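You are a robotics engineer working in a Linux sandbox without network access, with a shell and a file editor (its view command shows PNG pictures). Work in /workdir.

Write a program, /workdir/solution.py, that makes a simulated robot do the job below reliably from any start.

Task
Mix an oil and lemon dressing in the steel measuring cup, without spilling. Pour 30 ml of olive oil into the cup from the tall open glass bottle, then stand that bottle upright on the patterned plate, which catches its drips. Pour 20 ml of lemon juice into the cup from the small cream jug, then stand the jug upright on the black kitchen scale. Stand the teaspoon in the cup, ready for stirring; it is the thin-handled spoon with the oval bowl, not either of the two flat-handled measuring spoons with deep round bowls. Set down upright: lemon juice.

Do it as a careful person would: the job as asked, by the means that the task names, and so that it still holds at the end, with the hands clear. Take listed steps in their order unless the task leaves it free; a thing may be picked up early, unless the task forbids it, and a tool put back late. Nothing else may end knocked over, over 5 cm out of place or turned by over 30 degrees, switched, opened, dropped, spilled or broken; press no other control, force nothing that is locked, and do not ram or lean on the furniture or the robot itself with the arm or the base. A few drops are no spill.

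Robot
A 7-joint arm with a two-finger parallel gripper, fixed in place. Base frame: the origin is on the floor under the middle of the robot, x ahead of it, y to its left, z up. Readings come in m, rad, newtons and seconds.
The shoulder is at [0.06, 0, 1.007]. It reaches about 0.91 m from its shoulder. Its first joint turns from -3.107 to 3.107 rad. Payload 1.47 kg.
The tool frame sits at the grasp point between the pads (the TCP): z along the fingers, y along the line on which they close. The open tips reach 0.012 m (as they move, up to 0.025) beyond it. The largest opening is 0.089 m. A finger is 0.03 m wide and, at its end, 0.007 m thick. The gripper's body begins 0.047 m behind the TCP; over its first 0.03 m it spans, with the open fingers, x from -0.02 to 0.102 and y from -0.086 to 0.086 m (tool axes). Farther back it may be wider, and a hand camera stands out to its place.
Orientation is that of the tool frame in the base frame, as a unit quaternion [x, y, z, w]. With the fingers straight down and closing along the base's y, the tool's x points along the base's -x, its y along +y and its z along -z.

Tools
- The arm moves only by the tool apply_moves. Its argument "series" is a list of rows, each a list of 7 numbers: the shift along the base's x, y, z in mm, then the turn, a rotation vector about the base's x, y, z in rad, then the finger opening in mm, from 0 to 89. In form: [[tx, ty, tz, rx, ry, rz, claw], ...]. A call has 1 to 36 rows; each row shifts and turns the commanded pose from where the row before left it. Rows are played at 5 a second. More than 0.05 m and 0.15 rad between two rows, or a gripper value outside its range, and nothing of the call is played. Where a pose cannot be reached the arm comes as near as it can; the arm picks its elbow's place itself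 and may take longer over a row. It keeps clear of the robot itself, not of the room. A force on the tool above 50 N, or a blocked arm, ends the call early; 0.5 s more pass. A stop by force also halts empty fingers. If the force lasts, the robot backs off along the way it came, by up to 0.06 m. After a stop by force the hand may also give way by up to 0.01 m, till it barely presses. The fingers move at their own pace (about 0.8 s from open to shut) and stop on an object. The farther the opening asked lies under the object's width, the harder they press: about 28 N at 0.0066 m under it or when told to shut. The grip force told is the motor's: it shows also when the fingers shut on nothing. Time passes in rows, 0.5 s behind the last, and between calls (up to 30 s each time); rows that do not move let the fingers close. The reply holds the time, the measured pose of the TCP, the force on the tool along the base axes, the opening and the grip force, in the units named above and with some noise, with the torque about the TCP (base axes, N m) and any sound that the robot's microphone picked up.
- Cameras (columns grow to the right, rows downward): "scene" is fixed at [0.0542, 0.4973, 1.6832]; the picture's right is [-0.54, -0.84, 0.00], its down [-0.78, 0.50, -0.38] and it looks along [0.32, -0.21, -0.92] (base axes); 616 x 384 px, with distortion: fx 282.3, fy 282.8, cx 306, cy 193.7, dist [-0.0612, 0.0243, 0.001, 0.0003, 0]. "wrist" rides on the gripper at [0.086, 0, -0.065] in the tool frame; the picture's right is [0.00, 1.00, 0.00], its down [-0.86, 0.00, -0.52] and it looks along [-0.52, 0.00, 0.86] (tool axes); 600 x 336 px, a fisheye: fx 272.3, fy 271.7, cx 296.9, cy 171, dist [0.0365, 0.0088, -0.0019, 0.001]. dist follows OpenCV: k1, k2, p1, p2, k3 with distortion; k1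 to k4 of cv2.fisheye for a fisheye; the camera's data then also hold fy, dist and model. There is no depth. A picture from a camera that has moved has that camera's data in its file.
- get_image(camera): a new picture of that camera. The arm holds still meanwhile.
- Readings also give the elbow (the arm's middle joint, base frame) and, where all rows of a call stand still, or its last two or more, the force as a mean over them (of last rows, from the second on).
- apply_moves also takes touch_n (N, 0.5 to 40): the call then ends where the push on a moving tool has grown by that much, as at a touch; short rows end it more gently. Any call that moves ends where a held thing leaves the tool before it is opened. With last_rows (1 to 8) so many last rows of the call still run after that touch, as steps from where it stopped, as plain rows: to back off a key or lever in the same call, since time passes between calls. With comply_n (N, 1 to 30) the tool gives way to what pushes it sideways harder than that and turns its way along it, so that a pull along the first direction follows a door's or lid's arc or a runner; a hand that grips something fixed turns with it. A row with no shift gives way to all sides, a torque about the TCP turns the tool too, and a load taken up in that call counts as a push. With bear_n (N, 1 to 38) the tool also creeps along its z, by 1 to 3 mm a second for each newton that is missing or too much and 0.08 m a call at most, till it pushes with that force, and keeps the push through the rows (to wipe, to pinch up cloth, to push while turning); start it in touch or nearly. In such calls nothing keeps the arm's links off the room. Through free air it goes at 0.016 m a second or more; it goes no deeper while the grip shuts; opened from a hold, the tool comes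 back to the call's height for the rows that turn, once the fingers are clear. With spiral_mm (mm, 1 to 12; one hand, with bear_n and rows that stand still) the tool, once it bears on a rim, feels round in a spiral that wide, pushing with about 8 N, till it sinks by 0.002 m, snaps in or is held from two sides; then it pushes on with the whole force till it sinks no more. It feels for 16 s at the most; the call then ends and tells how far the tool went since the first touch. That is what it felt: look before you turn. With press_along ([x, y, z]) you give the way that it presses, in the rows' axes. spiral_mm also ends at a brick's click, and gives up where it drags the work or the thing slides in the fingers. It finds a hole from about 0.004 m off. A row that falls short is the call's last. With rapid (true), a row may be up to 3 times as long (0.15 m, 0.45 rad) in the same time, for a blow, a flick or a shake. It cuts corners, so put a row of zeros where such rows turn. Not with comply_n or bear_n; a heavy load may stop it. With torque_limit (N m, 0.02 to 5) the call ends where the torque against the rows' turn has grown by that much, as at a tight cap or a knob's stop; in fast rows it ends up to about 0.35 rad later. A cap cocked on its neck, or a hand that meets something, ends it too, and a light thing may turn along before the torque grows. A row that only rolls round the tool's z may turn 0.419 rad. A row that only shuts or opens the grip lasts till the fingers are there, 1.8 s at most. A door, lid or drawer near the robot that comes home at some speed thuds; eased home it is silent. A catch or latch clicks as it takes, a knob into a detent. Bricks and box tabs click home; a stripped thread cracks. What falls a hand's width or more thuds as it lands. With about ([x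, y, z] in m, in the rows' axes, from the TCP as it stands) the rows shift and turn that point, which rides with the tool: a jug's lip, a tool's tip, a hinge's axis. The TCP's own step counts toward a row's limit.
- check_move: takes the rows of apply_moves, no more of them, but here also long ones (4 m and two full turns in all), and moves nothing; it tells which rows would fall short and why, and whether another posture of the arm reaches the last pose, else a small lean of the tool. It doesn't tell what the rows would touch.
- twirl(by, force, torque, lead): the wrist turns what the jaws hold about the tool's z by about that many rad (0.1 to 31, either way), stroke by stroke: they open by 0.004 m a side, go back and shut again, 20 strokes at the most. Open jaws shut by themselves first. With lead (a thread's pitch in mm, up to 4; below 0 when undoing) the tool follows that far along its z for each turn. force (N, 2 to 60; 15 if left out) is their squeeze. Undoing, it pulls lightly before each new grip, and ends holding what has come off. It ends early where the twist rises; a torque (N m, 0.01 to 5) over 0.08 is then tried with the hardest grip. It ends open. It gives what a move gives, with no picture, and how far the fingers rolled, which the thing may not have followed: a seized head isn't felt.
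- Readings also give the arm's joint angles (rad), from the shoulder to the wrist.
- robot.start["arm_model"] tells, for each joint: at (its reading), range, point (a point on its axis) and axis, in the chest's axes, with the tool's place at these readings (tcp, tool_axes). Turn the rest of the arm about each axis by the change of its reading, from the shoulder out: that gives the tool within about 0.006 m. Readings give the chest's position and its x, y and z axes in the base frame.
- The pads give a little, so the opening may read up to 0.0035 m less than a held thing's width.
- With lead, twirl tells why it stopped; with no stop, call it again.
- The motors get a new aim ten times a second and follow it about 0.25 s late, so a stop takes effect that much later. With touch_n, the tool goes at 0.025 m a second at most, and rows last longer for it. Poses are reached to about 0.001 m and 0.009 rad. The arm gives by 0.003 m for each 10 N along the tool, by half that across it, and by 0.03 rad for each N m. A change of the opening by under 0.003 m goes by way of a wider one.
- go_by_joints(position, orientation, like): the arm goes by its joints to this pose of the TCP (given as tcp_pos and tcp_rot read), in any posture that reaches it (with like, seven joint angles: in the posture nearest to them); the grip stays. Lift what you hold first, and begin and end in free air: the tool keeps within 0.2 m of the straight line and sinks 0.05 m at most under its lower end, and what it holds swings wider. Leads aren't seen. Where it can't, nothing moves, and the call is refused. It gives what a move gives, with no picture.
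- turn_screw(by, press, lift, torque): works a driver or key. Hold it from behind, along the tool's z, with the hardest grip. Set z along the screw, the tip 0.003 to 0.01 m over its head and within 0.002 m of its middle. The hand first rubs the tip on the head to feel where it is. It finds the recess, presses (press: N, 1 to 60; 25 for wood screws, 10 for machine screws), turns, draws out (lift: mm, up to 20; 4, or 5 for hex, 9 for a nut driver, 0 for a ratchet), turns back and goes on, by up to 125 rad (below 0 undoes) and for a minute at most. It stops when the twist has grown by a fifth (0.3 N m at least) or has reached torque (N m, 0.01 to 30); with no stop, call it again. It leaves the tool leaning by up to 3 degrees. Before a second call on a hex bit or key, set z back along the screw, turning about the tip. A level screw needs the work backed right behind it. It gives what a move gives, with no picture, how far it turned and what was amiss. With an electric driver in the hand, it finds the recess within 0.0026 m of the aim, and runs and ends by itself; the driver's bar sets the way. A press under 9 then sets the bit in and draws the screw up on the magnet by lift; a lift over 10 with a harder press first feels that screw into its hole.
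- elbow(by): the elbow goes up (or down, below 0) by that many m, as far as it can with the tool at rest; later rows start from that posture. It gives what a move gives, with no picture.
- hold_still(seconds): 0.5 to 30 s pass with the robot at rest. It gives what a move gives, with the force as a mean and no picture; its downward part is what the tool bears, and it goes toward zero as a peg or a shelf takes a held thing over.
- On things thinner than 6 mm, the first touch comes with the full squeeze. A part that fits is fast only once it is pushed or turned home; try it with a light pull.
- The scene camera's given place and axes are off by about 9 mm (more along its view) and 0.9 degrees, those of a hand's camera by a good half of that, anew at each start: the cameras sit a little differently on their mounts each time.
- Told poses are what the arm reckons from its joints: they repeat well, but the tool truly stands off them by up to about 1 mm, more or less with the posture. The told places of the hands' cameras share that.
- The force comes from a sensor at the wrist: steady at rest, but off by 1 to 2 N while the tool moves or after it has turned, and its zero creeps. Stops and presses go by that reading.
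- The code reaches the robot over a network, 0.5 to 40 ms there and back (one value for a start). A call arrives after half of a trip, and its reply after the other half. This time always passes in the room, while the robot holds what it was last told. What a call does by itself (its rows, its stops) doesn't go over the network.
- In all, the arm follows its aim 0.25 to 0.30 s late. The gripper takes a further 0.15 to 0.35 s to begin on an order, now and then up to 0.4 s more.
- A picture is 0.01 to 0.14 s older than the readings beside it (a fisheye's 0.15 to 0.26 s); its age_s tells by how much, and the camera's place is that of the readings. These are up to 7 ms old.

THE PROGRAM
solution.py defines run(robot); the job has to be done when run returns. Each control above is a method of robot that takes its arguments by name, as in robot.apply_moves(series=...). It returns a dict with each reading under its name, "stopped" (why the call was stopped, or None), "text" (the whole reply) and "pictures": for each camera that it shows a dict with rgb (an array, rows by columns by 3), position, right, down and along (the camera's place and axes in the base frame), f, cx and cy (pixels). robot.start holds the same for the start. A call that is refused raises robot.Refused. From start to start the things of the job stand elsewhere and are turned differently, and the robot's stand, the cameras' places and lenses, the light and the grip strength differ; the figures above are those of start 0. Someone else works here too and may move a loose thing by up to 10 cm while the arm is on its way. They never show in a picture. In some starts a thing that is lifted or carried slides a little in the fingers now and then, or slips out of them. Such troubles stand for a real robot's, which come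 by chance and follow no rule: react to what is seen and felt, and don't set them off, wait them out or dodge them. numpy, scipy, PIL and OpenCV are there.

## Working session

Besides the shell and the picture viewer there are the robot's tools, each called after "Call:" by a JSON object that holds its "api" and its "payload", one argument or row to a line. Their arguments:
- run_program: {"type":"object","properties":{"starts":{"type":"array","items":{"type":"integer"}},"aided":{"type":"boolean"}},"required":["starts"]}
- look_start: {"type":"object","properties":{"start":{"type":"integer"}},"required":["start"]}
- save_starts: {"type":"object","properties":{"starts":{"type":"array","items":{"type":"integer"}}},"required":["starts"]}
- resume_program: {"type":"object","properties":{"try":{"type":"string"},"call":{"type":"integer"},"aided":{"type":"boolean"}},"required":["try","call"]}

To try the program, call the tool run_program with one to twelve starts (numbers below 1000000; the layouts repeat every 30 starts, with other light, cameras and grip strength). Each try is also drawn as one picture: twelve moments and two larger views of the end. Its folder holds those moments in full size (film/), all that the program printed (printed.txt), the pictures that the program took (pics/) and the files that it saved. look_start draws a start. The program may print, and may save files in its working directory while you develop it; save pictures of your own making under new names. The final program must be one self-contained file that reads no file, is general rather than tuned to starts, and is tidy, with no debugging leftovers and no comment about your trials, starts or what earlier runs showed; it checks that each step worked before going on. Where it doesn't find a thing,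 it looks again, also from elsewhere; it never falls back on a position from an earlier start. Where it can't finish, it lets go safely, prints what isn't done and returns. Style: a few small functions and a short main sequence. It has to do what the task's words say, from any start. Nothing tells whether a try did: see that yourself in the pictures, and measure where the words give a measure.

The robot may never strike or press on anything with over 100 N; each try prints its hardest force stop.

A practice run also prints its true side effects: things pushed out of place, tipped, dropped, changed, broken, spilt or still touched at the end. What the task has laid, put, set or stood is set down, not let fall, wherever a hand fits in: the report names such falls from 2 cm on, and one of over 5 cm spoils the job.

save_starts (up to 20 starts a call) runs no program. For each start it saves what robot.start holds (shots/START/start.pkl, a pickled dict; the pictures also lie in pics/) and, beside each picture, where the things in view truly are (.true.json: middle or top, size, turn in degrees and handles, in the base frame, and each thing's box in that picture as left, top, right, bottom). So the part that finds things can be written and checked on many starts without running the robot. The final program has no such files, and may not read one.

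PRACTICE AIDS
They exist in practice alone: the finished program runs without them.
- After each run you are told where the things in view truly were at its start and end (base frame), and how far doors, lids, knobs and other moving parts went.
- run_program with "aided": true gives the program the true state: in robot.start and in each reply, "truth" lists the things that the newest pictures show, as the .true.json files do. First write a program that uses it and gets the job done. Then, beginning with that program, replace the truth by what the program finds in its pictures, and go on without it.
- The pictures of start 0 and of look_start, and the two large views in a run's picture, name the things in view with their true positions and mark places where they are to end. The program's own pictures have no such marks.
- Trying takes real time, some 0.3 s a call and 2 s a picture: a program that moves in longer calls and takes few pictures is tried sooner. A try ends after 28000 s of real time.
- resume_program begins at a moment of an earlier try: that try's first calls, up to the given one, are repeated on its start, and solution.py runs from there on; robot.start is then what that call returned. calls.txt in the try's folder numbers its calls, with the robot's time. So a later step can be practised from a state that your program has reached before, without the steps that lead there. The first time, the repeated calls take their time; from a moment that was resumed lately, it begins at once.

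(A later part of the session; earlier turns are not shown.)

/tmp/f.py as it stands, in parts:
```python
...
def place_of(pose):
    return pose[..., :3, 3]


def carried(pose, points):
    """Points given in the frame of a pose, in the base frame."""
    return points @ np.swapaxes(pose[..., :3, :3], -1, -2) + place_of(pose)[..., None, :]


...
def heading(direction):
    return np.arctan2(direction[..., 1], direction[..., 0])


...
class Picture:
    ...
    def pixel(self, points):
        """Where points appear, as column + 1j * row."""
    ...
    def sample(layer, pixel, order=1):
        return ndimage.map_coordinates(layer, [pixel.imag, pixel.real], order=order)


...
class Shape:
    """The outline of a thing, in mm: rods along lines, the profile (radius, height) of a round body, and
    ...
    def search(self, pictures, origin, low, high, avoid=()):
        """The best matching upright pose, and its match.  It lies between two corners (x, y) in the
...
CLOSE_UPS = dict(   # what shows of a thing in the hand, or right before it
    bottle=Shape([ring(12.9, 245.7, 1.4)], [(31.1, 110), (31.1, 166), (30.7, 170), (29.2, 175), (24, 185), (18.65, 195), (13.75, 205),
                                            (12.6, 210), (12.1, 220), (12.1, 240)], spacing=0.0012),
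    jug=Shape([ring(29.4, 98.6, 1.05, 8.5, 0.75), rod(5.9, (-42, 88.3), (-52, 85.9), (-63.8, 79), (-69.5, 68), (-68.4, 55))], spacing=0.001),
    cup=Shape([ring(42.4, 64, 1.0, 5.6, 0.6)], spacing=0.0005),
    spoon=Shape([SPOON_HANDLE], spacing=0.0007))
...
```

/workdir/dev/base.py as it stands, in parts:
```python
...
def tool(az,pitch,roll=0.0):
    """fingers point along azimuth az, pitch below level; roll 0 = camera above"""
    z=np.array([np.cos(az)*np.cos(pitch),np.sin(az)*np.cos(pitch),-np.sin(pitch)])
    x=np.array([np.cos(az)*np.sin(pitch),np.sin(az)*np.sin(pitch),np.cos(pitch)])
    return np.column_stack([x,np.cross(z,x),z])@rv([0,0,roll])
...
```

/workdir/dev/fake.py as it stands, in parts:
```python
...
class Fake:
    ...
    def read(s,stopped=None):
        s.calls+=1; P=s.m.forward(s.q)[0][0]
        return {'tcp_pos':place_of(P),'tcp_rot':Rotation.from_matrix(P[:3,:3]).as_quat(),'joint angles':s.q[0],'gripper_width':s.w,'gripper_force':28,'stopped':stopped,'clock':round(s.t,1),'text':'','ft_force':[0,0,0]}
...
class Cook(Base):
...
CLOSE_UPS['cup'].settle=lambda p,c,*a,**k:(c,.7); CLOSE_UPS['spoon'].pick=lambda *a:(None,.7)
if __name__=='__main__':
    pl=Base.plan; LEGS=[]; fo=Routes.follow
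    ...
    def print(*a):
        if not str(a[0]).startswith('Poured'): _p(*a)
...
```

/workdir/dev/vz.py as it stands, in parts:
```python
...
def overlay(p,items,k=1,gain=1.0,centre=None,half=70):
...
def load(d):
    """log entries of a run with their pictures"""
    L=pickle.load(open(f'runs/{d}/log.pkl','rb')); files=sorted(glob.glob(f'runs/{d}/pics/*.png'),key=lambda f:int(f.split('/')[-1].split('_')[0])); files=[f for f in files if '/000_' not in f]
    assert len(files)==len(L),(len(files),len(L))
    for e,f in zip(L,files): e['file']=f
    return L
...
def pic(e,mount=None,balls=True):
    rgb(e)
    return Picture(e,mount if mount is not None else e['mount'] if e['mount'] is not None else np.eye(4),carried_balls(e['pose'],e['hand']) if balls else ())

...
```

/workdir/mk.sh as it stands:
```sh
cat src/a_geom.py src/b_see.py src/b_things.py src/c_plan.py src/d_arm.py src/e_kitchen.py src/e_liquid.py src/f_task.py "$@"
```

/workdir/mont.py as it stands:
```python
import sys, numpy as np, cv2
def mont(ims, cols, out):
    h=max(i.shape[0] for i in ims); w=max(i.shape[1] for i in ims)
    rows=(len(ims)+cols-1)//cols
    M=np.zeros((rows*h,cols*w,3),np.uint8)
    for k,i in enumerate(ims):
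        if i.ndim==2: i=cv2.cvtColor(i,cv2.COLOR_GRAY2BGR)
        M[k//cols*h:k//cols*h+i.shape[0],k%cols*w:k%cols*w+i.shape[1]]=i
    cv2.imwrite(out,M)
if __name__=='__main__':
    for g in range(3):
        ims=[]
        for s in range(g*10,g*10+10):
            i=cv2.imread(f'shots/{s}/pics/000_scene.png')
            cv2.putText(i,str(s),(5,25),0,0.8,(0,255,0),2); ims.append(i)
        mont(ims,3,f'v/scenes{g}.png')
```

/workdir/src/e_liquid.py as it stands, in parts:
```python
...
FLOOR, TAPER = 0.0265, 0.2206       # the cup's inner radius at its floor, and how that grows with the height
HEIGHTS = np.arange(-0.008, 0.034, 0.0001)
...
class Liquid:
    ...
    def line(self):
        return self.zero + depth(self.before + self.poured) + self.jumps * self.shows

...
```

```bash
cd /workdir && cat > dev/n.py <<'E'
import sys,re
# condensed notes: python3 dev/n.py RUN START... 
run=sys.argv[1]
for s in sys.argv[2:]:
    print('==',s)
    for l in open(f'runs/{run}_start{s}/notes.txt'):
        m=re.search(r' find \S+ (\w+) (\d\.\d+) (NOT FOUND)? ?(?:err (\d+)mm)?(?: (-?\d+)d)?',l)
        if m and not m[3] and float(m[2])>=.42 and int(m[4] or 0)<7 and abs(int(m[5] or 0))<8: continue
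        l=re.sub(r'stopped in row (\d+): the force on the tool',r'r\1',l)
        l=re.sub(r'\S*/(\w+/\w+/\w+)',r'\1',l)
        print(re.sub(' +',' ',l.rstrip()))
E
python3 dev/n.py 015 9 22 27 15 4 5 10 13
```

```text
== 9
 15 108 tare bottle 6.30 y 0.00
 16 109 hold bottle 0.79 firm dz 0 [-0. 0. -0.] w 61.2
 17 124 pour 84.06 2.20s h 5.70 y 0.00 -> 0.7+-1.5 onset 84.37+-0.64 tau 8.7
 19 139 pour 85.62 1.40s h 11.30 y 0.12 -> 10.1+-1.3 onset 84.19+-0.23 tau 8.7
 20 140 hold bottle 0.72 firm dz 7 [-3.1 0. 0. ] w 61.2
 21 154 pour 85.56 1.60s h 14.70 y 0.12 -> 18.5+-1.4 onset 84.08+-0.24 tau 9.0
 23 170 pour 86.21 1.50s h 20.00 y 0.13 -> 31.6+-1.5 onset 83.96+-0.25 tau 8.6
 24 178 hold bottle 0.61 firm dz 12 [-3.2 -0. -0. ] w 61.2
 25 192 stop put/let_down/glide r18 [-0.3 -0.7 -1.3]
 26 192 hold bottle 0.49 firm dz 16 [-6.8 -0. 0. ] w 61.2
 34 228 hold bottle 0.50 LOOSE dz 39 [ 2.6 0. -0. ] w 61.6
 35 234 hold bottle 0.50 LOOSE dz 39 [ 2.6 0. -0. ] w 61.6
 36 241 hold bottle 0.43 LOOSE dz 39 [ 2.6 0. -0. ] w 61.6
 36 247 stop put/let_down/glide r18 [ 0.1 0.2 -4. ]
 37 247 hold bottle 0.51 LOOSE dz 39 [ 2.6 0. -0. ] w 61.6
 44 290 hold jug 0.45 firm dz 6 [-12.4 -7.8 3.3] w 69.8
 46 314 tare jug 19.60 y 0.11
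 48 329 pour 68.31 1.60s h 19.30 y 0.12 -> 0.1+-0.4 onset 69.34+-1.70 tau 0.9
 50 344 pour 73.01 1.00s h 20.80 y 0.36 -> 8.8+-1.3 onset 68.73+-0.59 tau 0.9
 52 360 pour 76.63 1.45s h 25.60 y 0.34 -> 19.9+-1.5 onset 68.27+-0.55 tau 0.9
 53 369 hold jug 0.32 LOOSE dz 6 [-12.4 -7.8 3.3] w 69.1
 54 376 hold jug 0.39 firm dz 4 [-19.5 -0.9 -1.1] w 69.1
 54 383 stop put/let_down/glide r18 [0.2 0.3 0. ]
 55 383 hold jug 0.27 firm dz 4 [-19.5 -0.9 -1.1] w 69.1
 56 390 find put/let_down/locate jug 0.34 err 11mm -69d
 56 390 TROUBLE set_down/put/let_down the jug did not stay where it was put
 56 402 TRUTH moved jug [-135. -97. -56.]
 65 416 find survey/identify jug 0.18 NOT FOUND err 176mm -180d
 65 416 find survey/identify jug 0.31 err 499mm -180d
 65 416 find survey/identify bottle 0.35 err 1mm
 66 453 find set_down/pick_up/confirm jug 0.53 err 562mm -166d
 66 453 TROUBLE pick_up/take/plan
 66 453 TROUBLE pick_up/turn_jug/plan
 75 479 find survey/identify jug 0.36 err 592mm 157d
 76 513 find set_down/pick_up/confirm jug 0.52 err 531mm -149d
 76 513 TROUBLE pick_up/take/plan
 76 513 TROUBLE pick_up/turn_jug/plan
 85 536 find survey/identify jug 0.39 err 588mm 137d
 86 572 find set_down/pick_up/confirm jug 0.54 err 580mm -177d
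 86 572 TROUBLE pick_up/take/plan
 86 572 TROUBLE pick_up/turn_jug/plan
 95 598 find survey/identify jug 0.35 err 590mm -178d
 96 632 find set_down/pick_up/confirm jug 0.45 err 524mm 152d
 96 632 TROUBLE pick_up/take/plan
 96 632 TROUBLE pick_up/turn_jug/plan
105 655 find survey/identify jug 0.32 err 504mm -175d
105 655 find survey/identify bottle 0.38 err 2mm
106 691 find set_down/pick_up/confirm jug 0.50 err 566mm -167d
106 691 TROUBLE pick_up/take/plan
106 691 TROUBLE pick_up/turn_jug/plan
== 22
 8 20 find survey/identify jug 0.56 err 2mm 148d
 14 87 find pour/pour/find_again cup 0.59 err 137mm -97d
 15 101 hold bottle 0.68 firm dz -2 [-0.9 -0. 0. ] w 63.2
 16 114 hold bottle 0.60 firm dz 2 [ 0.1 0. -0. ] w 63.2
 16 114 find pour/pour/find_again cup 0.45 err 255mm -180d
 17 131 hold bottle 0.51 firm dz 16 [-2.5 -0. 0. ] w 64.8
 18 144 hold bottle 0.71 firm dz 17 [1.2 0. 0. ] w 61.2
 18 144 find pour/pour/find_again cup 0.32 err 220mm 39d
 19 157 hold bottle 0.64 firm dz 21 [ 1.6 -0. 0. ] w 61.5
 20 170 hold bottle 0.69 firm dz 23 [2.2 0. 0. ] w 61.2
 20 170 find pour/pour/find_again cup 0.28 NOT FOUND err 220mm 39d
 21 176 find pour/pour/find_again cup 0.27 NOT FOUND err 220mm 39d
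 22 182 find pour/pour/find_again cup 0.28 NOT FOUND err 220mm 39d
 22 182 TROUBLE pour/pour/find_again the cup is not to be seen where it was
 23 197 stop put/let_down/glide r19 [ 0.2 -0.2 -4.9]
 34 229 find survey/identify jug 0.56 err 2mm 146d
 34 229 find survey/identify cup 0.28 NOT FOUND err 220mm 39d
 34 229 find survey/identify spoon 0.40 err 577mm 170d
 40 300 hold bottle 0.60 firm dz 2 [0.9 0. 0. ] w 62.4
 41 313 hold bottle 0.62 firm dz 12 [ 1.8 -0. 0. ] w 61.2
 41 316 tare bottle 2.60 y 0.00
 42 318 hold bottle 0.62 firm dz 10 [ 2.8 0. -0. ] w 61.2
 43 330 pour 84.33 1.30s h 2.20 y 0.00 -> 0.7+-1.5 onset 84.79+-1.00 tau 8.7
 45 345 pour 86.03 1.15s h 12.00 y 0.12 -> 20.5+-1.6 onset 83.68+-0.31 tau 7.8
 47 359 pour 85.68 1.10s h 15.10 y 0.13 -> 29.0+-1.5 onset 83.75+-0.28 tau 7.6
 49 372 pour 84.93 0.00s h 15.10 y 0.13 -> 29.1+-1.5 onset 83.87+-0.21 tau 7.1
 50 380 hold bottle 0.68 firm dz 15 [ 6.8 -0. 0. ] w 61.2
 51 388 hold bottle 0.62 firm dz 18 [ 8.6 -0. 0. ] w 61.2
 51 395 stop put/let_down/glide r19 [ 0.1 0. -3.4]
 62 459 stop put/let_down/glide r20 [ 0.2 0. -3.6]
 66 476 TROUBLE pick_up/take/plan
 70 508 hold jug 0.42 firm dz 0 [0. 0. 0.] w 69.2
 71 514 hold jug 0.40 firm dz 0 [0. 0. 0.] w 69.2
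 71 517 stop turn_jug/let_down/glide r8 [ 0.4 -0.3 -2.4]
 72 517 hold jug 0.40 firm dz 0 [0. 0. 0.] w 69.2
 78 562 hold jug 0.56 firm dz 7 [ 0.3 -6. -0.8] w 70.0
 79 573 hold jug 0.61 firm dz 8 [ 9.6 -6.4 -1.3] w 69.5
 79 576 tare jug 15.40 y 0.13
 81 591 pour 67.94 1.25s h 14.90 y 0.13 -> 0.1+-0.3 onset 69.08+-1.57 tau 0.9
 82 593 hold jug 0.60 firm dz 7 [ 9.4 -7.5 -3.1] w 69.2
 83 606 pour 71.68 1.40s h 15.30 y 0.34 -> 5.5+-1.5 onset 69.13+-0.72 tau 0.9
 85 622 pour 75.80 1.30s h 20.20 y 0.32 -> 17.7+-1.8 onset 68.29+-0.76 tau 0.9
 87 633 hold jug 0.55 firm dz 8 [13.2 -7. -1.9] w 69.2
 87 636 pour 76.54 0.80s slid h 21.50 y 0.36 -> 22.5+-1.6 onset 66.82+-0.82 tau 0.9
 88 645 hold jug 0.51 firm dz 7 [18.2 -7.1 -3.8] w 68.9
 88 645 TROUBLE set_down/put/plan
 88 645 TROUBLE let_go/put/plan
 88 645 TROUBLE let_go/put/plan
 88 645 TROUBLE let_go/put/plan
 88 645 TROUBLE let_go/put/plan
 88 645 TROUBLE let_go/put/plan
 88 645 TROUBLE let_go/put/plan
 88 681 stop finish/glide r25 [ 0.1 0.1 -0.3]
 88 685 stop finish/glide fell short [-1.8 1.4 -3.6]
 88 687 stop finish/let_go/glide fell short [-0.4 0.9 -3.1]
== 27
 10 73 find take/line_up/locate bottle 0.48 err 15mm
 11 77 find take/line_up/locate bottle 0.50 err 12mm
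 13 86 find take/line_up/locate bottle 0.49 err 8mm
 17 107 hold bottle 0.70 firm dz -1 [-1.2 -0. 0. ] w 62.5
 18 121 stop put/let_down/glide r18 [-0.1 -0.1 -4.5]
 27 161 hold bottle 0.54 LOOSE dz 41 [-2.7 -0. 0. ] w 62.0
 28 170 hold bottle 0.48 LOOSE dz 44 [-6. 0. 0.] w 61.6
 28 170 TROUBLE pour/pour the bottle has slid too far in the fingers
 29 178 hold bottle 0.35 firm dz 24 [-0.5 -0. -0. ] w 61.6
 29 183 stop put/let_down/glide r7 [ 0.5 -0.5 -4.1]
 30 183 hold bottle 0.37 firm dz 24 [-0.5 -0. -0. ] w 61.6
 30 185 TROUBLE let_go/put/let_down the bottle does not stand
 31 188 hold bottle 0.37 firm dz 24 [-0.5 -0. -0. ] w 61.6
 31 192 stop put/let_down/glide r8 [ 0.6 0. -4. ]
 32 192 hold bottle 0.36 firm dz 24 [-0.5 -0. -0. ] w 61.6
 32 194 TROUBLE let_go/put/let_down the bottle does not stand
 33 197 hold bottle 0.35 firm dz 24 [-0.5 -0. -0. ] w 61.6
 33 201 stop put/let_down/glide r7 [ 0.3 0.1 -4.3]
 34 201 hold bottle 0.35 firm dz 24 [-0.5 -0. -0. ] w 61.6
 34 202 TROUBLE let_go/put/let_down the bottle does not stand
 35 206 hold bottle 0.41 firm dz 24 [-0.5 -0. -0. ] w 61.6
 35 209 stop put/let_down/glide r7 [ 0.3 0. -3.3]
 36 209 hold bottle 0.34 firm dz 24 [-0.5 -0. -0. ] w 61.6
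 36 211 TROUBLE let_go/put/let_down the bottle does not stand
 37 214 hold bottle 0.42 LOOSE dz 51 [ 0.8 -0. -0. ] w 61.6
 37 220 stop put/let_down/glide r18 [ 0.1 -0.1 -3.5]
 38 220 hold bottle 0.36 LOOSE dz 51 [ 0.8 -0. -0. ] w 61.6
 48 251 find survey/identify bottle 0.39 err 4mm
 55 335 tare bottle 3.20 y 0.00
 57 350 pour 84.49 1.55s h 6.30 y 0.08 -> 6.0+-1.2 onset 83.64+-0.22 tau 8.9
 59 365 pour 85.26 1.85s h 11.90 y 0.09 -> 19.4+-1.4 onset 83.56+-0.22 tau 8.5
 61 379 pour 85.66 1.30s h 14.20 y 0.11 -> 26.4+-1.7 onset 83.66+-0.24 tau 9.2
 62 381 hold bottle 0.70 firm dz 4 [-1. 0. -0.] w 61.2
 63 395 pour 84.67 2.45s h 14.70 y 0.10 -> 26.4+-1.4 onset 84.14+-0.48 tau 9.0
 65 409 pour 85.30 0.90s h 15.80 y 0.10 -> 29.2+-1.4 onset 83.93+-0.23 tau 9.0
 67 431 stop put/let_down/glide r19 [ 0.2 -0.2 -3.1]
 78 495 hold bottle 0.55 firm dz 4 [ 2.5 -0. -0. ] w 61.2
 78 501 stop put/let_down/glide r19 [ 0.2 -0.1 -4. ]
 81 511 find set_down/set_down/confirm plate 0.40 err 2mm
 82 513 TROUBLE pick_up/take/plan
 87 550 hold jug 0.64 firm dz 4 [-0.4 -1.1 0.2] w 68.0
 87 554 stop turn_jug/let_down/glide r8 [ 0.2 0.3 -2.2]
 95 612 hold jug 0.73 firm dz 3 [ 0.9 -1.3 -0.5] w 71.5
 95 615 tare jug 15.50 y 0.12
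 97 630 pour 68.24 1.75s h 14.20 y 0.33 -> 2.8+-1.4 onset 66.97+-0.65 tau 0.9
 99 645 pour 72.51 1.45s h 20.00 y 0.33 -> 16.1+-2.3 onset 65.70+-0.98 tau 0.9
101 658 hold jug 0.71 firm dz 6 [ 4.7 -6. -2.2] w 70.4
101 661 pour 73.94 0.95s slid h 22.40 y 0.33 -> 24.6+-1.8 onset 63.20+-0.88 tau 0.9
103 682 stop put/let_down/glide r19 [-0.3 -0.3 -0.3]
110 724 stop pick_up/take/glide r10 [-0.1 0.2 0.6]
114 756 spoon in cup 0.72
== 15
 11 80 find take/line_up/locate bottle 0.39 err 1mm
 15 112 stop put/let_down/glide r20 [ 0.3 -0.7 -3. ]
 25 160 hold bottle 0.62 firm dz -2 [0.6 0. 0. ] w 62.0
 26 176 tare bottle 3.10 y 0.00
 28 192 pour 84.36 1.35s h 2.90 y 0.00 -> 1.1+-1.7 onset 84.57+-0.85 tau 8.8
 30 207 pour 85.58 1.75s h 11.70 y 0.11 -> 18.6+-1.5 onset 83.76+-0.28 tau 8.1
 32 222 pour 85.74 1.55s h 16.20 y 0.13 -> 30.4+-1.4 onset 83.69+-0.31 tau 8.1
 34 245 stop put/let_down/glide r20 [ 0.4 0.1 -3.8]
 45 309 stop put/let_down/glide r20 [ 0.7 0.5 -3.9]
 47 316 find put/let_down/locate bottle 0.41 err 1mm
 48 319 find set_down/set_down/confirm plate 0.41 err 2mm
 55 374 hold jug 0.38 firm dz 2 [ 3.4 -2.5 -1.3] w 71.3
 55 377 tare jug 16.60 y 0.13
 56 379 hold jug 0.40 firm dz 2 [ 3.4 -2.5 -1.3] w 71.3
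 57 389 hold jug 0.37 firm dz 2 [ 3.4 -2.5 -1.3] w 71.3
 57 392 pour 68.23 1.75s h 14.80 y 0.30 -> 1.8+-1.3 onset 67.39+-0.64 tau 0.9
 58 394 hold jug 0.39 firm dz 2 [ 3.4 -2.5 -1.3] w 71.3
 59 405 hold jug 0.37 firm dz 2 [ 3.4 -2.5 -1.3] w 71.3
 59 408 pour 72.38 2.30s h 0.80 y 0.08 -> 11.4+-1.7 onset 67.45+-0.66 tau 1.0
 60 409 hold jug 0.38 firm dz 2 [ 3.4 -2.5 -1.3] w 71.3
 61 420 hold jug 0.38 firm dz 5 [-2.7 -3.8 -0.8] w 70.4
 61 424 pour 75.90 1.50s slid h 24.40 y 0.32 -> 28.1+-2.3 onset 63.91+-1.14 tau 0.9
 63 438 hold jug 0.61 firm dz 7 [-6.8 -5.1 -0.8] w 69.5
 63 445 stop put/let_down/glide r20 [ 0.6 0.4 -0.2]
 69 477 TRUTH moved spoon [-73. 11. 0.]
 73 500 stop pick_up/take/glide r9 [-0.4 0.1 0.8]
 77 533 spoon in cup 0.65
== 4
 14 88 find pour/pour/find_again cup 0.40 err 1mm 1d
 15 104 tare bottle 3.40 y 0.00
 17 118 pour 84.43 1.65s h 6.10 y 0.10 -> 5.1+-1.3 onset 83.72+-0.21 tau 9.1
 19 130 hold bottle 0.67 firm dz -2 [-0.1 -0. 0. ] w 61.5
 19 133 pour 85.34 1.80s slid h 11.40 y 0.11 -> 17.7+-1.4 onset 83.55+-0.30 tau 9.2
 21 147 pour 85.08 1.75s h 13.70 y 0.12 -> 23.7+-1.5 onset 83.68+-0.24 tau 9.3
 23 161 pour 85.64 0.75s h 16.00 y 0.13 -> 29.6+-1.4 onset 83.67+-0.22 tau 9.3
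 25 183 stop put/let_down/glide r19 [ 0.2 0. -4.1]
 36 246 stop put/let_down/glide r20 [-0.4 -0.2 -3.5]
 39 255 find set_down/set_down/confirm plate 0.41 err 1mm
 40 258 TROUBLE pick_up/take/plan
 41 275 find take/line_up/locate jug 0.40 err 3mm 0d
 44 289 hold jug 0.28 LOOSE dz 0 [0. 0. 0.] w 69.3
 45 293 hold jug 0.25 LOOSE dz 0 [0. 0. 0.] w 69.3
 45 296 stop turn_jug/let_down/glide r8 [ 0.2 0. -2.2]
 46 296 hold jug 0.26 LOOSE dz 0 [0. 0. 0.] w 69.3
 53 358 tare jug 15.70 y 0.12
 55 372 pour 69.11 1.20s h 16.10 y 0.30 -> 6.7+-1.3 onset 65.90+-0.65 tau 0.9
 57 387 pour 72.96 1.50s h 20.50 y 0.29 -> 17.8+-1.5 onset 65.43+-0.64 tau 0.9
 59 401 pour 74.01 0.25s h 22.30 y 0.29 -> 20.7+-1.4 onset 64.94+-0.66 tau 0.9
 61 422 stop put/let_down/glide r20 [ 0. 0.6 -0.1]
 67 457 TRUTH moved spoon [-95. -22. -3.]
 71 479 stop pick_up/take/glide r9 [-0.4 0.2 0.8]
 71 481 TROUBLE stand_spoon/pick_up/take the fingers did not close on the spoon
 71 496 TRUTH moved spoon [-23. 7. 0.]
 80 511 find survey/identify bottle 0.36 err 1mm
 83 568 stop pick_up/take/glide r10 [-0.2 0. 0.4]
 87 598 spoon in cup 0.74
== 5
 15 102 tare bottle 4.50 y 0.00
 17 116 pour 84.42 1.65s h 6.20 y 0.09 -> 3.1+-1.3 onset 84.00+-0.20 tau 9.0
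 19 131 pour 85.43 1.90s h 12.90 y 0.11 -> 18.7+-1.7 onset 83.83+-0.22 tau 7.7
 21 146 pour 85.68 1.70s h 17.10 y 0.12 -> 30.2+-1.5 onset 83.80+-0.22 tau 7.6
 23 167 stop put/let_down/glide r20 [ 0.2 -0.2 -4.2]
 32 201 hold bottle 0.70 firm dz -2 [ 0.6 -0. 0. ] w 62.9
 34 219 stop put/let_down/glide r18 [-0.3 0.2 -4.4]
 38 231 TROUBLE pick_up/take/plan
 43 264 hold jug 0.38 firm dz 0 [0. 0. 0.] w 69.2
 43 268 stop turn_jug/let_down/glide r8 [ 0. 0. -2.4]
 44 268 hold jug 0.41 firm dz 0 [0. 0. 0.] w 69.2
 51 328 tare jug 16.30 y 0.11
 53 342 pour 69.02 1.25s h 16.70 y 0.29 -> 6.8+-1.3 onset 65.82+-0.64 tau 0.9
 55 357 pour 72.85 1.65s h 21.40 y 0.31 -> 18.3+-1.7 onset 65.17+-0.71 tau 0.9
 57 372 pour 73.40 0.75s h 21.80 y 0.30 -> 20.4+-1.5 onset 64.77+-0.65 tau 0.9
 59 394 stop put/let_down/glide r20 [ 0.1 -0.3 -0.1]
 66 436 stop pick_up/take/glide r10 [0.1 0.3 0.3]
 70 466 spoon in cup 0.68
== 10
 8 21 find survey/identify scale 0.80 err 7mm
 8 21 find survey/identify bottle 0.40 err 1mm
 14 98 hold bottle 0.63 firm dz -2 [-2.7 -0. 0. ] w 61.1
 15 113 stop put/let_down/glide r19 [ 0.5 0.1 -3.9]
 26 184 tare bottle 3.50 y 0.00
 28 200 pour 84.43 1.60s h 2.80 y 0.00 -> 1.5+-2.1 onset 84.43+-0.66 tau 8.9
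 30 215 pour 85.78 1.45s h 11.00 y 0.08 -> 15.9+-1.4 onset 83.97+-0.23 tau 8.5
 32 230 pour 85.75 2.25s h 15.90 y 0.09 -> 28.6+-1.5 onset 83.94+-0.22 tau 8.4
 34 244 pour 85.33 0.05s h 16.30 y 0.08 -> 29.9+-1.4 onset 83.95+-0.21 tau 8.3
 36 268 stop put/let_down/glide r20 [ 0.6 -0.2 -3.4]
 47 334 stop put/let_down/glide r19 [-0.2 -0.2 -3.9]
 51 346 TROUBLE pick_up/take/plan
 56 379 hold jug 0.40 firm dz 0 [0. 0. 0.] w 69.1
 56 383 stop turn_jug/let_down/glide r8 [ 0.1 0.1 -2.2]
 57 383 hold jug 0.38 firm dz 0 [0. 0. 0.] w 69.1
 64 438 tare jug 16.70 y 0.10
 66 453 pour 68.75 1.70s h 17.00 y 0.23 -> 6.4+-1.3 onset 65.85+-0.62 tau 0.9
 68 468 pour 72.92 1.25s h 21.40 y 0.24 -> 17.6+-1.5 onset 65.42+-0.63 tau 0.9
 70 482 pour 73.88 0.45s h 23.10 y 0.22 -> 20.8+-1.6 onset 64.87+-0.71 tau 0.9
 72 504 stop put/let_down/glide r20 [-0.2 0. -1.1]
 79 540 stop pick_up/take/glide r10 [-0.1 -0.1 0.6]
 83 571 spoon in cup 0.58
== 13
 8 20 find survey/identify scale 0.67 err 8mm
 8 20 find survey/identify plate 0.59 err 9mm
 15 105 stop put/let_down/glide r20 [ 0.4 0.2 -4.9]
 26 176 tare bottle 3.20 y 0.00
 28 191 pour 84.46 1.55s h -0.40 y 0.12 -> 3.6+-3.0 onset 83.96+-0.42 tau 8.9
 30 206 pour 85.59 1.35s h 12.30 y 0.10 -> 20.3+-1.4 onset 83.52+-0.26 tau 8.4
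 32 221 pour 85.52 1.30s h 14.40 y 0.11 -> 26.7+-1.6 onset 83.74+-0.25 tau 8.2
 34 235 pour 85.16 0.70s h 15.30 y 0.12 -> 28.4+-1.4 onset 83.87+-0.19 tau 7.9
 36 249 pour 85.15 0.30s h 15.60 y 0.11 -> 29.1+-1.4 onset 83.96+-0.15 tau 7.5
 38 272 stop put/let_down/glide r19 [-0.2 -0.3 -3.8]
 49 338 stop put/let_down/glide r20 [-0.3 0.2 -3.9]
 59 410 tare jug 15.10 y 0.10
 61 424 pour 69.11 1.10s h 13.50 y 0.30 -> 2.7+-1.6 onset 67.80+-0.83 tau 0.9
 63 438 pour 73.73 0.75s h 21.30 y 0.30 -> 17.8+-3.8 onset 65.64+-1.52 tau 0.8
 65 452 pour 74.21 0.25s h 18.30 y 0.38 -> 15.2+-1.7 onset 67.50+-0.75 tau 0.9
 67 467 pour 76.06 1.20s h 23.90 y 0.31 -> 22.4+-3.3 onset 66.48+-1.40 tau 0.9
 69 488 stop put/let_down/glide r19 [-0.3 -0.2 -0.9]
 76 523 stop pick_up/take/glide r10 [ 0. -0.1 0.2]
 80 554 spoon in cup 0.68
```

```bash
cd /workdir && cat dev/vz.py; cat dev/sh.py; ls runs/015_start1/pics | head -8; ls runs/015_start1/pics | wc -l; du -sh runs; df -h /workdir | tail -1
```

```text
import sys,pickle,json,glob,time; sys.path[:0]=['.','dev']
for f in ('a_geom','b_see','b_things','c_plan'):
    try: exec(open(f'src/{f}.py').read())
    except FileNotFoundError: pass
from mont import mont
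np.set_printoptions(precision=4,suppress=True,linewidth=170)
def tool_of(r): return shift(r['tcp_pos'])@turn(Rotation.from_quat(r['tcp_rot']).as_rotvec())
def overlay(p,items,k=1,gain=1.0,centre=None,half=70):
    im=np.clip(p.data['rgb'][...,::-1]*gain,0,255).astype('u1'); o=0
    if centre is not None:
        c=p.pixel(np.array(centre)); u,v=int(np.clip(c.real,-100,700)),int(np.clip(c.imag,-100,480)); im=cv2.copyMakeBorder(im,300,300,300,300,0)[v-half+300:v+half+300,u-half+300:u+half+300]; o=(u-half)+1j*(v-half)
    im=cv2.resize(im,None,fx=k,fy=k,interpolation=cv2.INTER_CUBIC)
    for sh,pose,col in items:
        P,D,ok=sh.edges(pose[None],p.position,1)
        for z in (p.pixel(P[ok>0])-o+0.5+0.5j)*k-0.5-0.5j:
            if abs(z)<1e4: cv2.circle(im,(int(round(z.real)),int(round(z.imag))),1 if k>1.5 else 0,col,-1)
    return im
def truth_poses(truth):
    T={x['name']:x for x in truth}; out={}
    for key,n,off,add in (('bottle','olive oil bottle',0,0),('cup','steel measuring cup',0.015,0),('jug','lemon juice jug',-0.019,np.pi),('plate','salad plate',0,0),('scale','kitchen scale pan',0,np.pi/2),('spoon','teaspoon',0.0477,0),('salt','salt dish',0,0),('big','big measuring spoon',0,0),('small','small measuring spoon',0,0)):
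        if n in T:
            t=T[n]; c=t.get('centre',t.get('top')); z=t['foot_top_z'][0] if 'foot_top_z' in t and key!='scale' else COUNTER
            out[key]=shift(c[0],c[1],z)@turn(Z,t['yaw']*DEG)@shift(off,0,0)@turn(Z,add)@shift(-0.0177*(key=='scale'),0,0)
    if 'kitchen scale' in T and 'scale' not in out:
        t=T['kitchen scale']; out['scale']=shift(*t['centre'][:2],COUNTER)@turn(Z,t['yaw']*DEG+np.pi/2)
    return out
def layout(S):
    W={}
    for c in ('scene','wrist'):
        t=json.load(open(f'shots/{S}/pics/000_{c}.true.json')); W.update(truth_poses(t if isinstance(t,list) else t['things']))
    return W
def load(d):
    """log entries of a run with their pictures"""
    L=pickle.load(open(f'runs/{d}/log.pkl','rb')); files=sorted(glob.glob(f'runs/{d}/pics/*.png'),key=lambda f:int(f.split('/')[-1].split('_')[0])); files=[f for f in files if '/000_' not in f]
    assert len(files)==len(L),(len(files),len(L))
    for e,f in zip(L,files): e['file']=f
    return L
def rgb(e):
    if 'rgb' not in e: e['rgb']=cv2.imread(e['file'])[...,::-1].copy()
    return e
def pic(e,mount=None,balls=True):
    rgb(e)
    return Picture(e,mount if mount is not None else e['mount'] if e['mount'] is not None else np.eye(4),carried_balls(e['pose'],e['hand']) if balls else ())

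CAMERA = shift(0.0864, 0, -0.0642) @ turn(Y, -31.1 * DEG) @ turn(Z, np.pi / 2)
def remount(L):
    """redo the finger calibration of a log"""
    V=[rgb(e) for e in L[:9] if e['tag']=='survey' and e['cam']=='wrist']
    return mounting([Picture(e) for e in V])
def vec(P): return np.r_[place_of(P)*1000,Rotation.from_matrix(P[:3,:3]).as_rotvec()/DEG]
# montage of a run's pictures: python3 dev/sh.py RUN tagpart [cols] [scale]
exec(open('/workdir/dev/vz.py').read())
L=load(sys.argv[1]); ims=[]; k=float(sys.argv[4]) if len(sys.argv)>4 else 1
for i,e in enumerate(L):
    if any(t in e['tag'] for t in sys.argv[2].split(',')) and e['cam']=='wrist':
        im=cv2.resize(cv2.imread(e['file']),None,fx=k,fy=k,interpolation=cv2.INTER_AREA); cv2.putText(im,'%d %s'%(i,e['tag'][-22:]),(5,14),0,0.45,(0,255,0),1); ims.append(im)
c=int(sys.argv[3]) if len(sys.argv)>3 else 3
while len(ims)%c: ims.append(ims[0]*0)
cv2.imwrite('v/s.png',np.vstack([np.hstack(ims[i:i+c]) for i in range(0,len(ims),c)]))
000_scene.json
000_scene.png
000_wrist.json
000_wrist.png
007_wrist.json
007_wrist.png
009_wrist.json
009_wrist.png
158
1.3G	runs
/dev/vda        252G  2.9G   79G   4% /
```

```bash
cd /workdir && cat > dev/disp.py <<'E'
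# scale displays of a run: python3 dev/disp.py RUN START...
exec(open('/workdir/dev/vz.py').read())
rows=[]
for S in sys.argv[2:]:
    L=load(f'{sys.argv[1]}_start{S}'); ims=[]
    for i,e in enumerate(L):
        if 'display' in e['tag']:
            p=pic(e,balls=False); P=e['poses']['scale']
            y,x=np.meshgrid(np.linspace(.04,-.04,200),np.linspace(-.066,-.104,95))
            px=p.pixel(carried(P,np.dstack([x,y,0*x+.018]).reshape(-1,3))).reshape(x.shape)
            im=cv2.remap(e['rgb'][...,::-1].copy(),px.real.astype('f4'),px.imag.astype('f4'),cv2.INTER_CUBIC)
            cv2.putText(im,'%s:%d'%(S,i),(2,11),0,0.4,(0,255,0),1); ims.append(im)
    while len(ims)<3: ims.insert(0,np.zeros((95,200,3),'u1'))
    rows.append(np.hstack(ims[-3:]))
if len(rows)%2: rows.append(rows[0]*0)
cv2.imwrite('v/s.png',np.vstack([np.hstack(rows[i:i+2]) for i in range(0,len(rows),2)]))
E
python3 dev/disp.py 015 1 2 3 4 5 7 9 10 13 15 22 27
```

```text
(no output)
```

View /workdir/v/s.png

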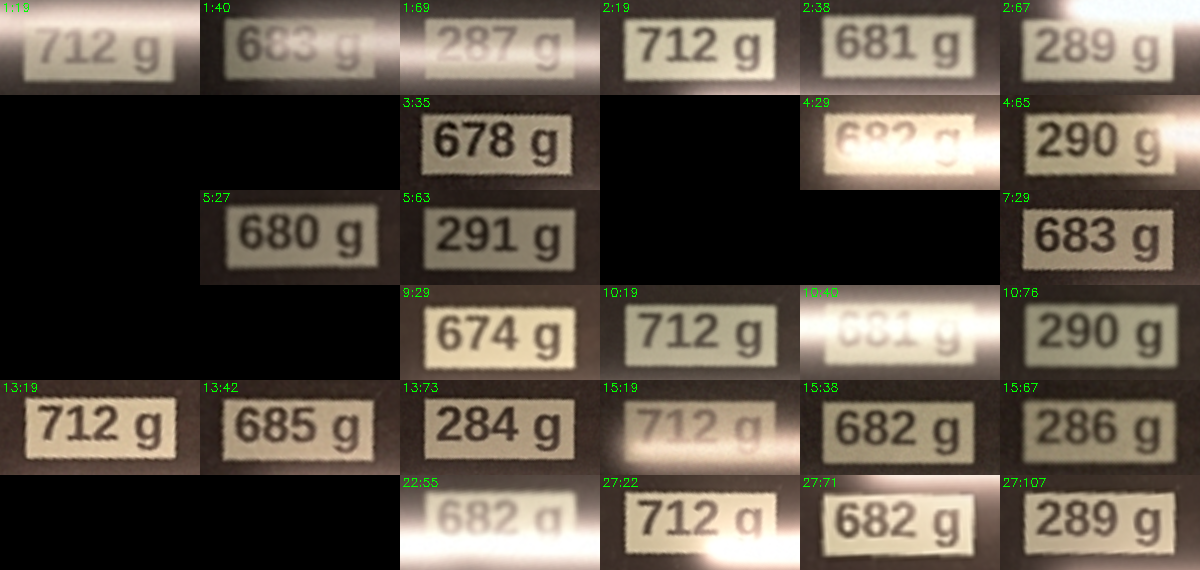

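```bash
cd /workdir
cat > dev/lv2.py <<'E'
# crops of the level pictures: python3 dev/lv2.py RUN START...
exec(open('/workdir/dev/vz.py').read())
rows=[]
for S in sys.argv[2:]:
    L=load(f'{sys.argv[1]}_start{S}'); ims=[]
    for i,e in enumerate(L):
        if 'level' in e or 'tare' in e:
            p=pic(e,balls=False); c=place_of(e['cup'])+.035*Z
            d=c-p.position; d/=norm(d); r=np.cross(d,Z); r/=norm(r); u=np.cross(r,d)
            a,b=np.meshgrid(np.linspace(-.055,.055,170),np.linspace(.06,-.05,170))
            px=p.pixel(c+a[...,None]*r+b[...,None]*u)
            im=cv2.remap(e['rgb'][...,::-1].copy(),px.real.astype('f4'),px.imag.astype('f4'),cv2.INTER_CUBIC)
            cv2.putText(im,'%s:%d %.1f'%(S,i,1000*e.get('level',e.get('tare'))[0]),(2,11),0,0.4,(0,255,0),1); ims.append(im)
    ims=(ims+[ims[0]*0]*11)[:11]; rows.append(np.hstack(ims))
cv2.imwrite('v/s.png',np.vstack(rows))
E
python3 dev/lv2.py 015 1 5 9 13 15 22
```

```text
(no output)
```

View /workdir/v/s.png

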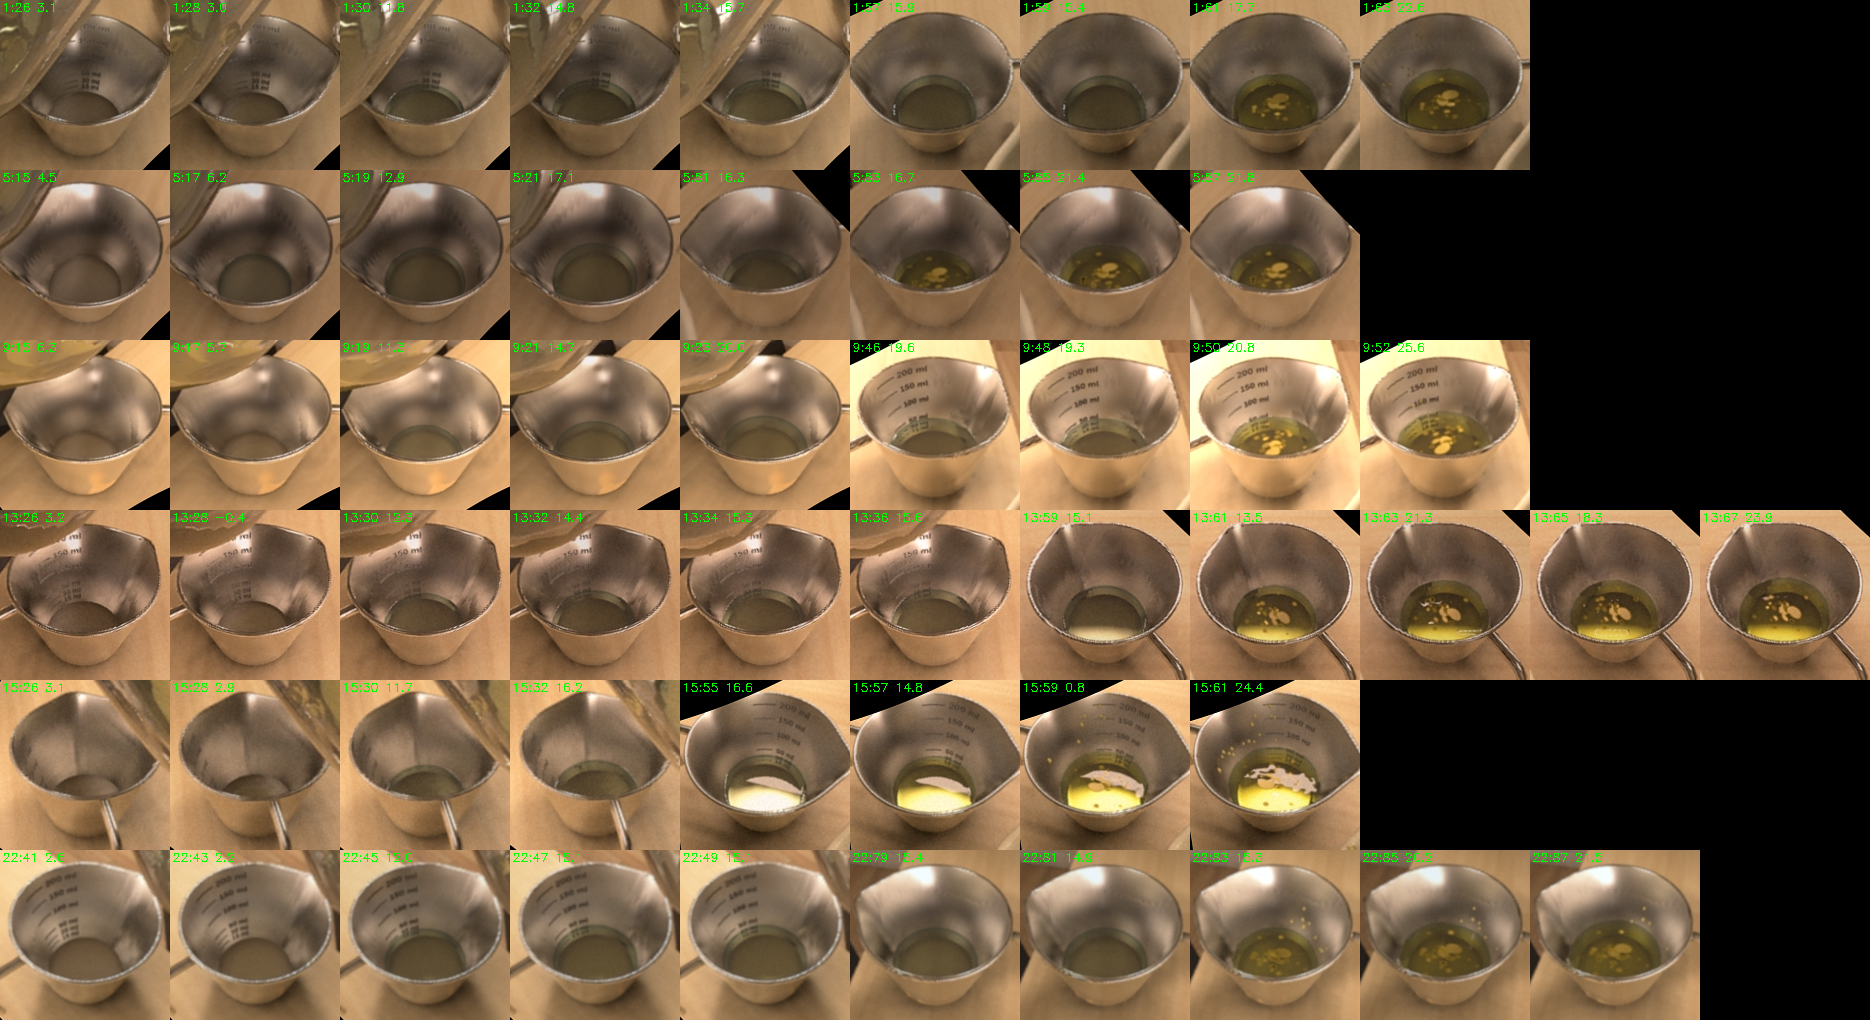

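```bash
cd /workdir && cat > dev/lv3.py <<'E'
exec(open('/workdir/dev/vz.py').read()); exec(open('src/e_liquid.py').read())
G={'015':{1:(29,23),2:(31,21),3:(34,None),4:(30,20),5:(32,19),7:(29,None),9:(38,None),10:(31,20),13:(27,26),15:(30,24),22:(30,None),27:(30,21)}}
def series(run,S):
    L=load(f'{run}_start{S}'); out={}
    for i,e in enumerate(L):
        if 'level' in e or 'tare' in e: e['i']=i; out.setdefault(e['held'],[]).append(e)
    return out
def unwrap(p,cup,wide=.9,H=HEIGHTS):
    angle, height = np.meshgrid(heading(cup - p.position) + np.linspace(-wide, wide, 60), H)
    radius = FLOOR + TAPER * (height - 0.0015)
    pixel = p.pixel(cup + np.dstack([radius * np.cos(angle), radius * np.sin(angle), height]))
    return np.array([p.sample(p.colour[..., k], pixel) for k in range(3)])
def plot(curves,lo,hi,w=300,h=200,H=HEIGHTS,t=''):
    im=np.full((h,w,3),255,'u1')
    for mm in range(-5,35,5): x=int((mm/1000-H[0])/(H[-1]-H[0])*w); cv2.line(im,(x,0),(x,h),(220,220,220) if mm%10 else (170,170,170))
    for k,c in enumerate(curves):
        pts=np.c_[np.linspace(0,w,len(c)),h-(c-lo)/(hi-lo)*h].astype('i4'); cv2.polylines(im,[pts],0,[(0,0,0),(255,0,0),(0,150,0),(0,0,255),(200,0,200),(0,180,200),(120,120,0),(90,90,90)][k%8])
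    cv2.putText(im,t,(2,11),0,.4,(0,0,0)); cv2.rectangle(im,(0,0),(w-1,h-1),(0,0,0)); return im
if __name__=='__main__':
    rows=[]
    for S in sys.argv[2:]:
        s=series(sys.argv[1],S); row=[]
        for n in ('bottle','jug'):
            U=[unwrap(pic(e,balls=False),place_of(e['cup'])) for e in s.get(n,[])]
            f=lambda g:[(lambda c:c-c[-40:].mean())(g(u).mean(1)) for u in U]
            row+=[plot(f(lambda u:u[1]-u[0]),-.05,.2,t=f'{S} {n} G-R'),plot(f(lambda u:u[1]-u[2]),-.1,.25 if n=='bottle' else .6,t='G-B'),plot(f(lambda u:u.mean(0)),-.9,.5,t='lum')]
        rows.append(np.hstack(row))
    cv2.imwrite('v/s.png',np.vstack(rows))
E
python3 dev/lv3.py 015 1 5 9 13 15 27
```

```text
(no output)
```

View /workdir/v/s.png

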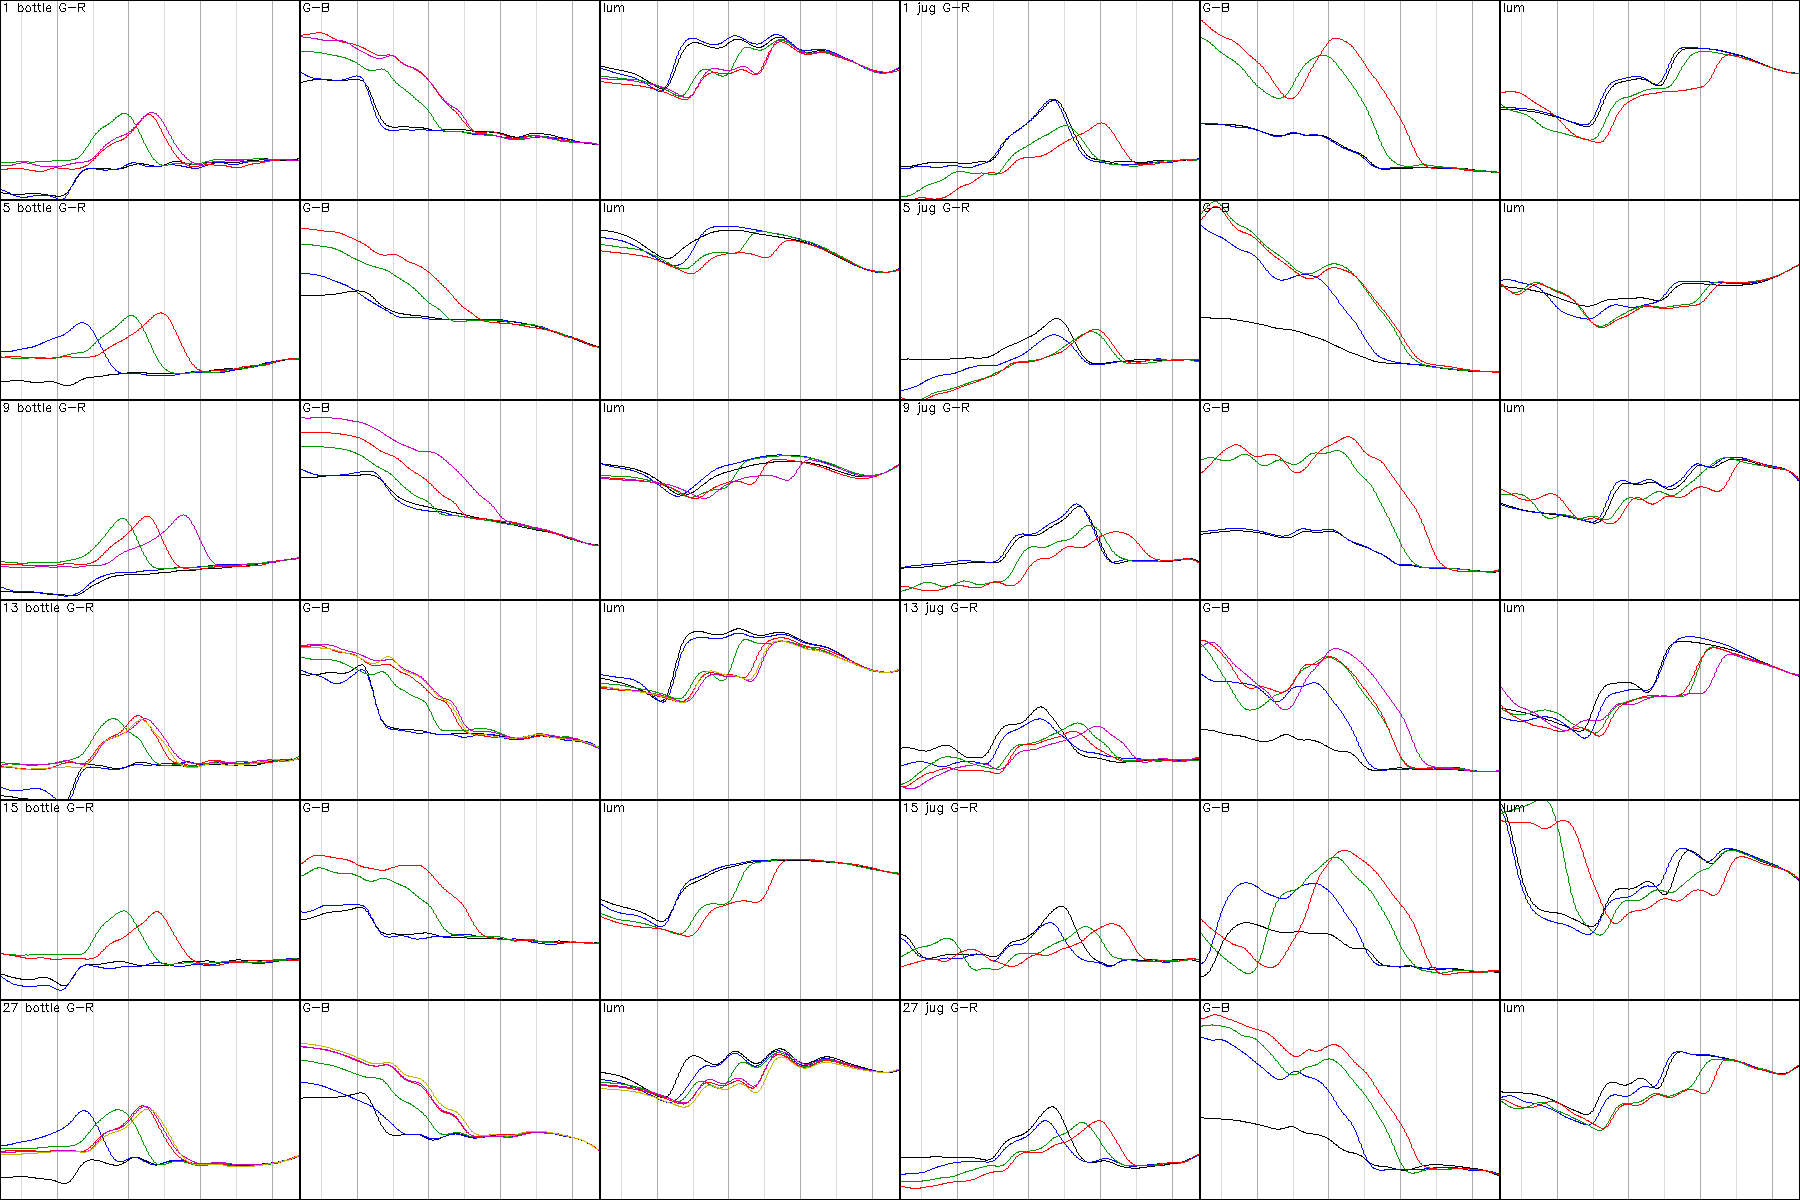

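```bash
cd /workdir && cat > dev/ix.py <<'E'
# pictures by index with the believed outlines: python3 dev/ix.py cols scale RUN_startS:i,j,k ...
exec(open('/workdir/dev/vz.py').read())
c,k=int(sys.argv[1]),float(sys.argv[2]); ims=[]
for a in sys.argv[3:]:
    d,ii=a.split(':'); L=load(d.replace('_','_start'))
    for i in map(int,ii.split(',')):
        e=L[i]; p=pic(e,balls=False); items=[]
        if e['held'] in CLOSE_UPS:
            g=L[i+1]['grip'] if i+1<len(L) and L[i+1]['held']==e['held'] else e['grip']
            if e['held']!='spoon': items=[(Shape.__new__(Shape),None,None)][:0]+[(CLOSE_UPS[e['held']],p.tool@inv(g),(0,255,0))]
        im=overlay(p,items,k,1.2); cv2.putText(im,'%s %d %s'%(d,i,e['tag'][-22:]),(5,14),0,0.45,(0,255,255),1); ims.append(im)
while len(ims)%c: ims.append(ims[0]*0)
cv2.imwrite('v/s.png',np.vstack([np.hstack(ims[i:i+c]) for i in range(0,len(ims),c)]))
E
python3 dev/ix.py 3 1 015_3:60,61,62 015_9:43,44,53,54,55,56; grep -n "" runs/015_start3/calls.txt | sed -n '195,215p' | cut -c1-200
```

```text
195:195 391.8 s apply_moves
196:196 393.5 s apply_moves
197:197 395.2 s apply_moves
198:198 397.2 s apply_moves
199:199 397.6 s get_image
200:200 400.2 s apply_moves
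201:201 403.0 s apply_moves
202:202 408.6 s apply_moves
203:203 409.0 s get_image
204:204 415.8 s apply_moves
205:205 416.2 s get_image
206:206 418.0 s apply_moves
207:207 422.5 s apply_moves
208:208 422.9 s get_image
209:209 424.8 s apply_moves
210:210 427.2 s apply_moves
211:211 428.8 s apply_moves
212:212 429.2 s get_image
213:213 431.5 s apply_moves
214:214 433.0 s go_by_joints
215:215 434.6 s go_by_joints
```

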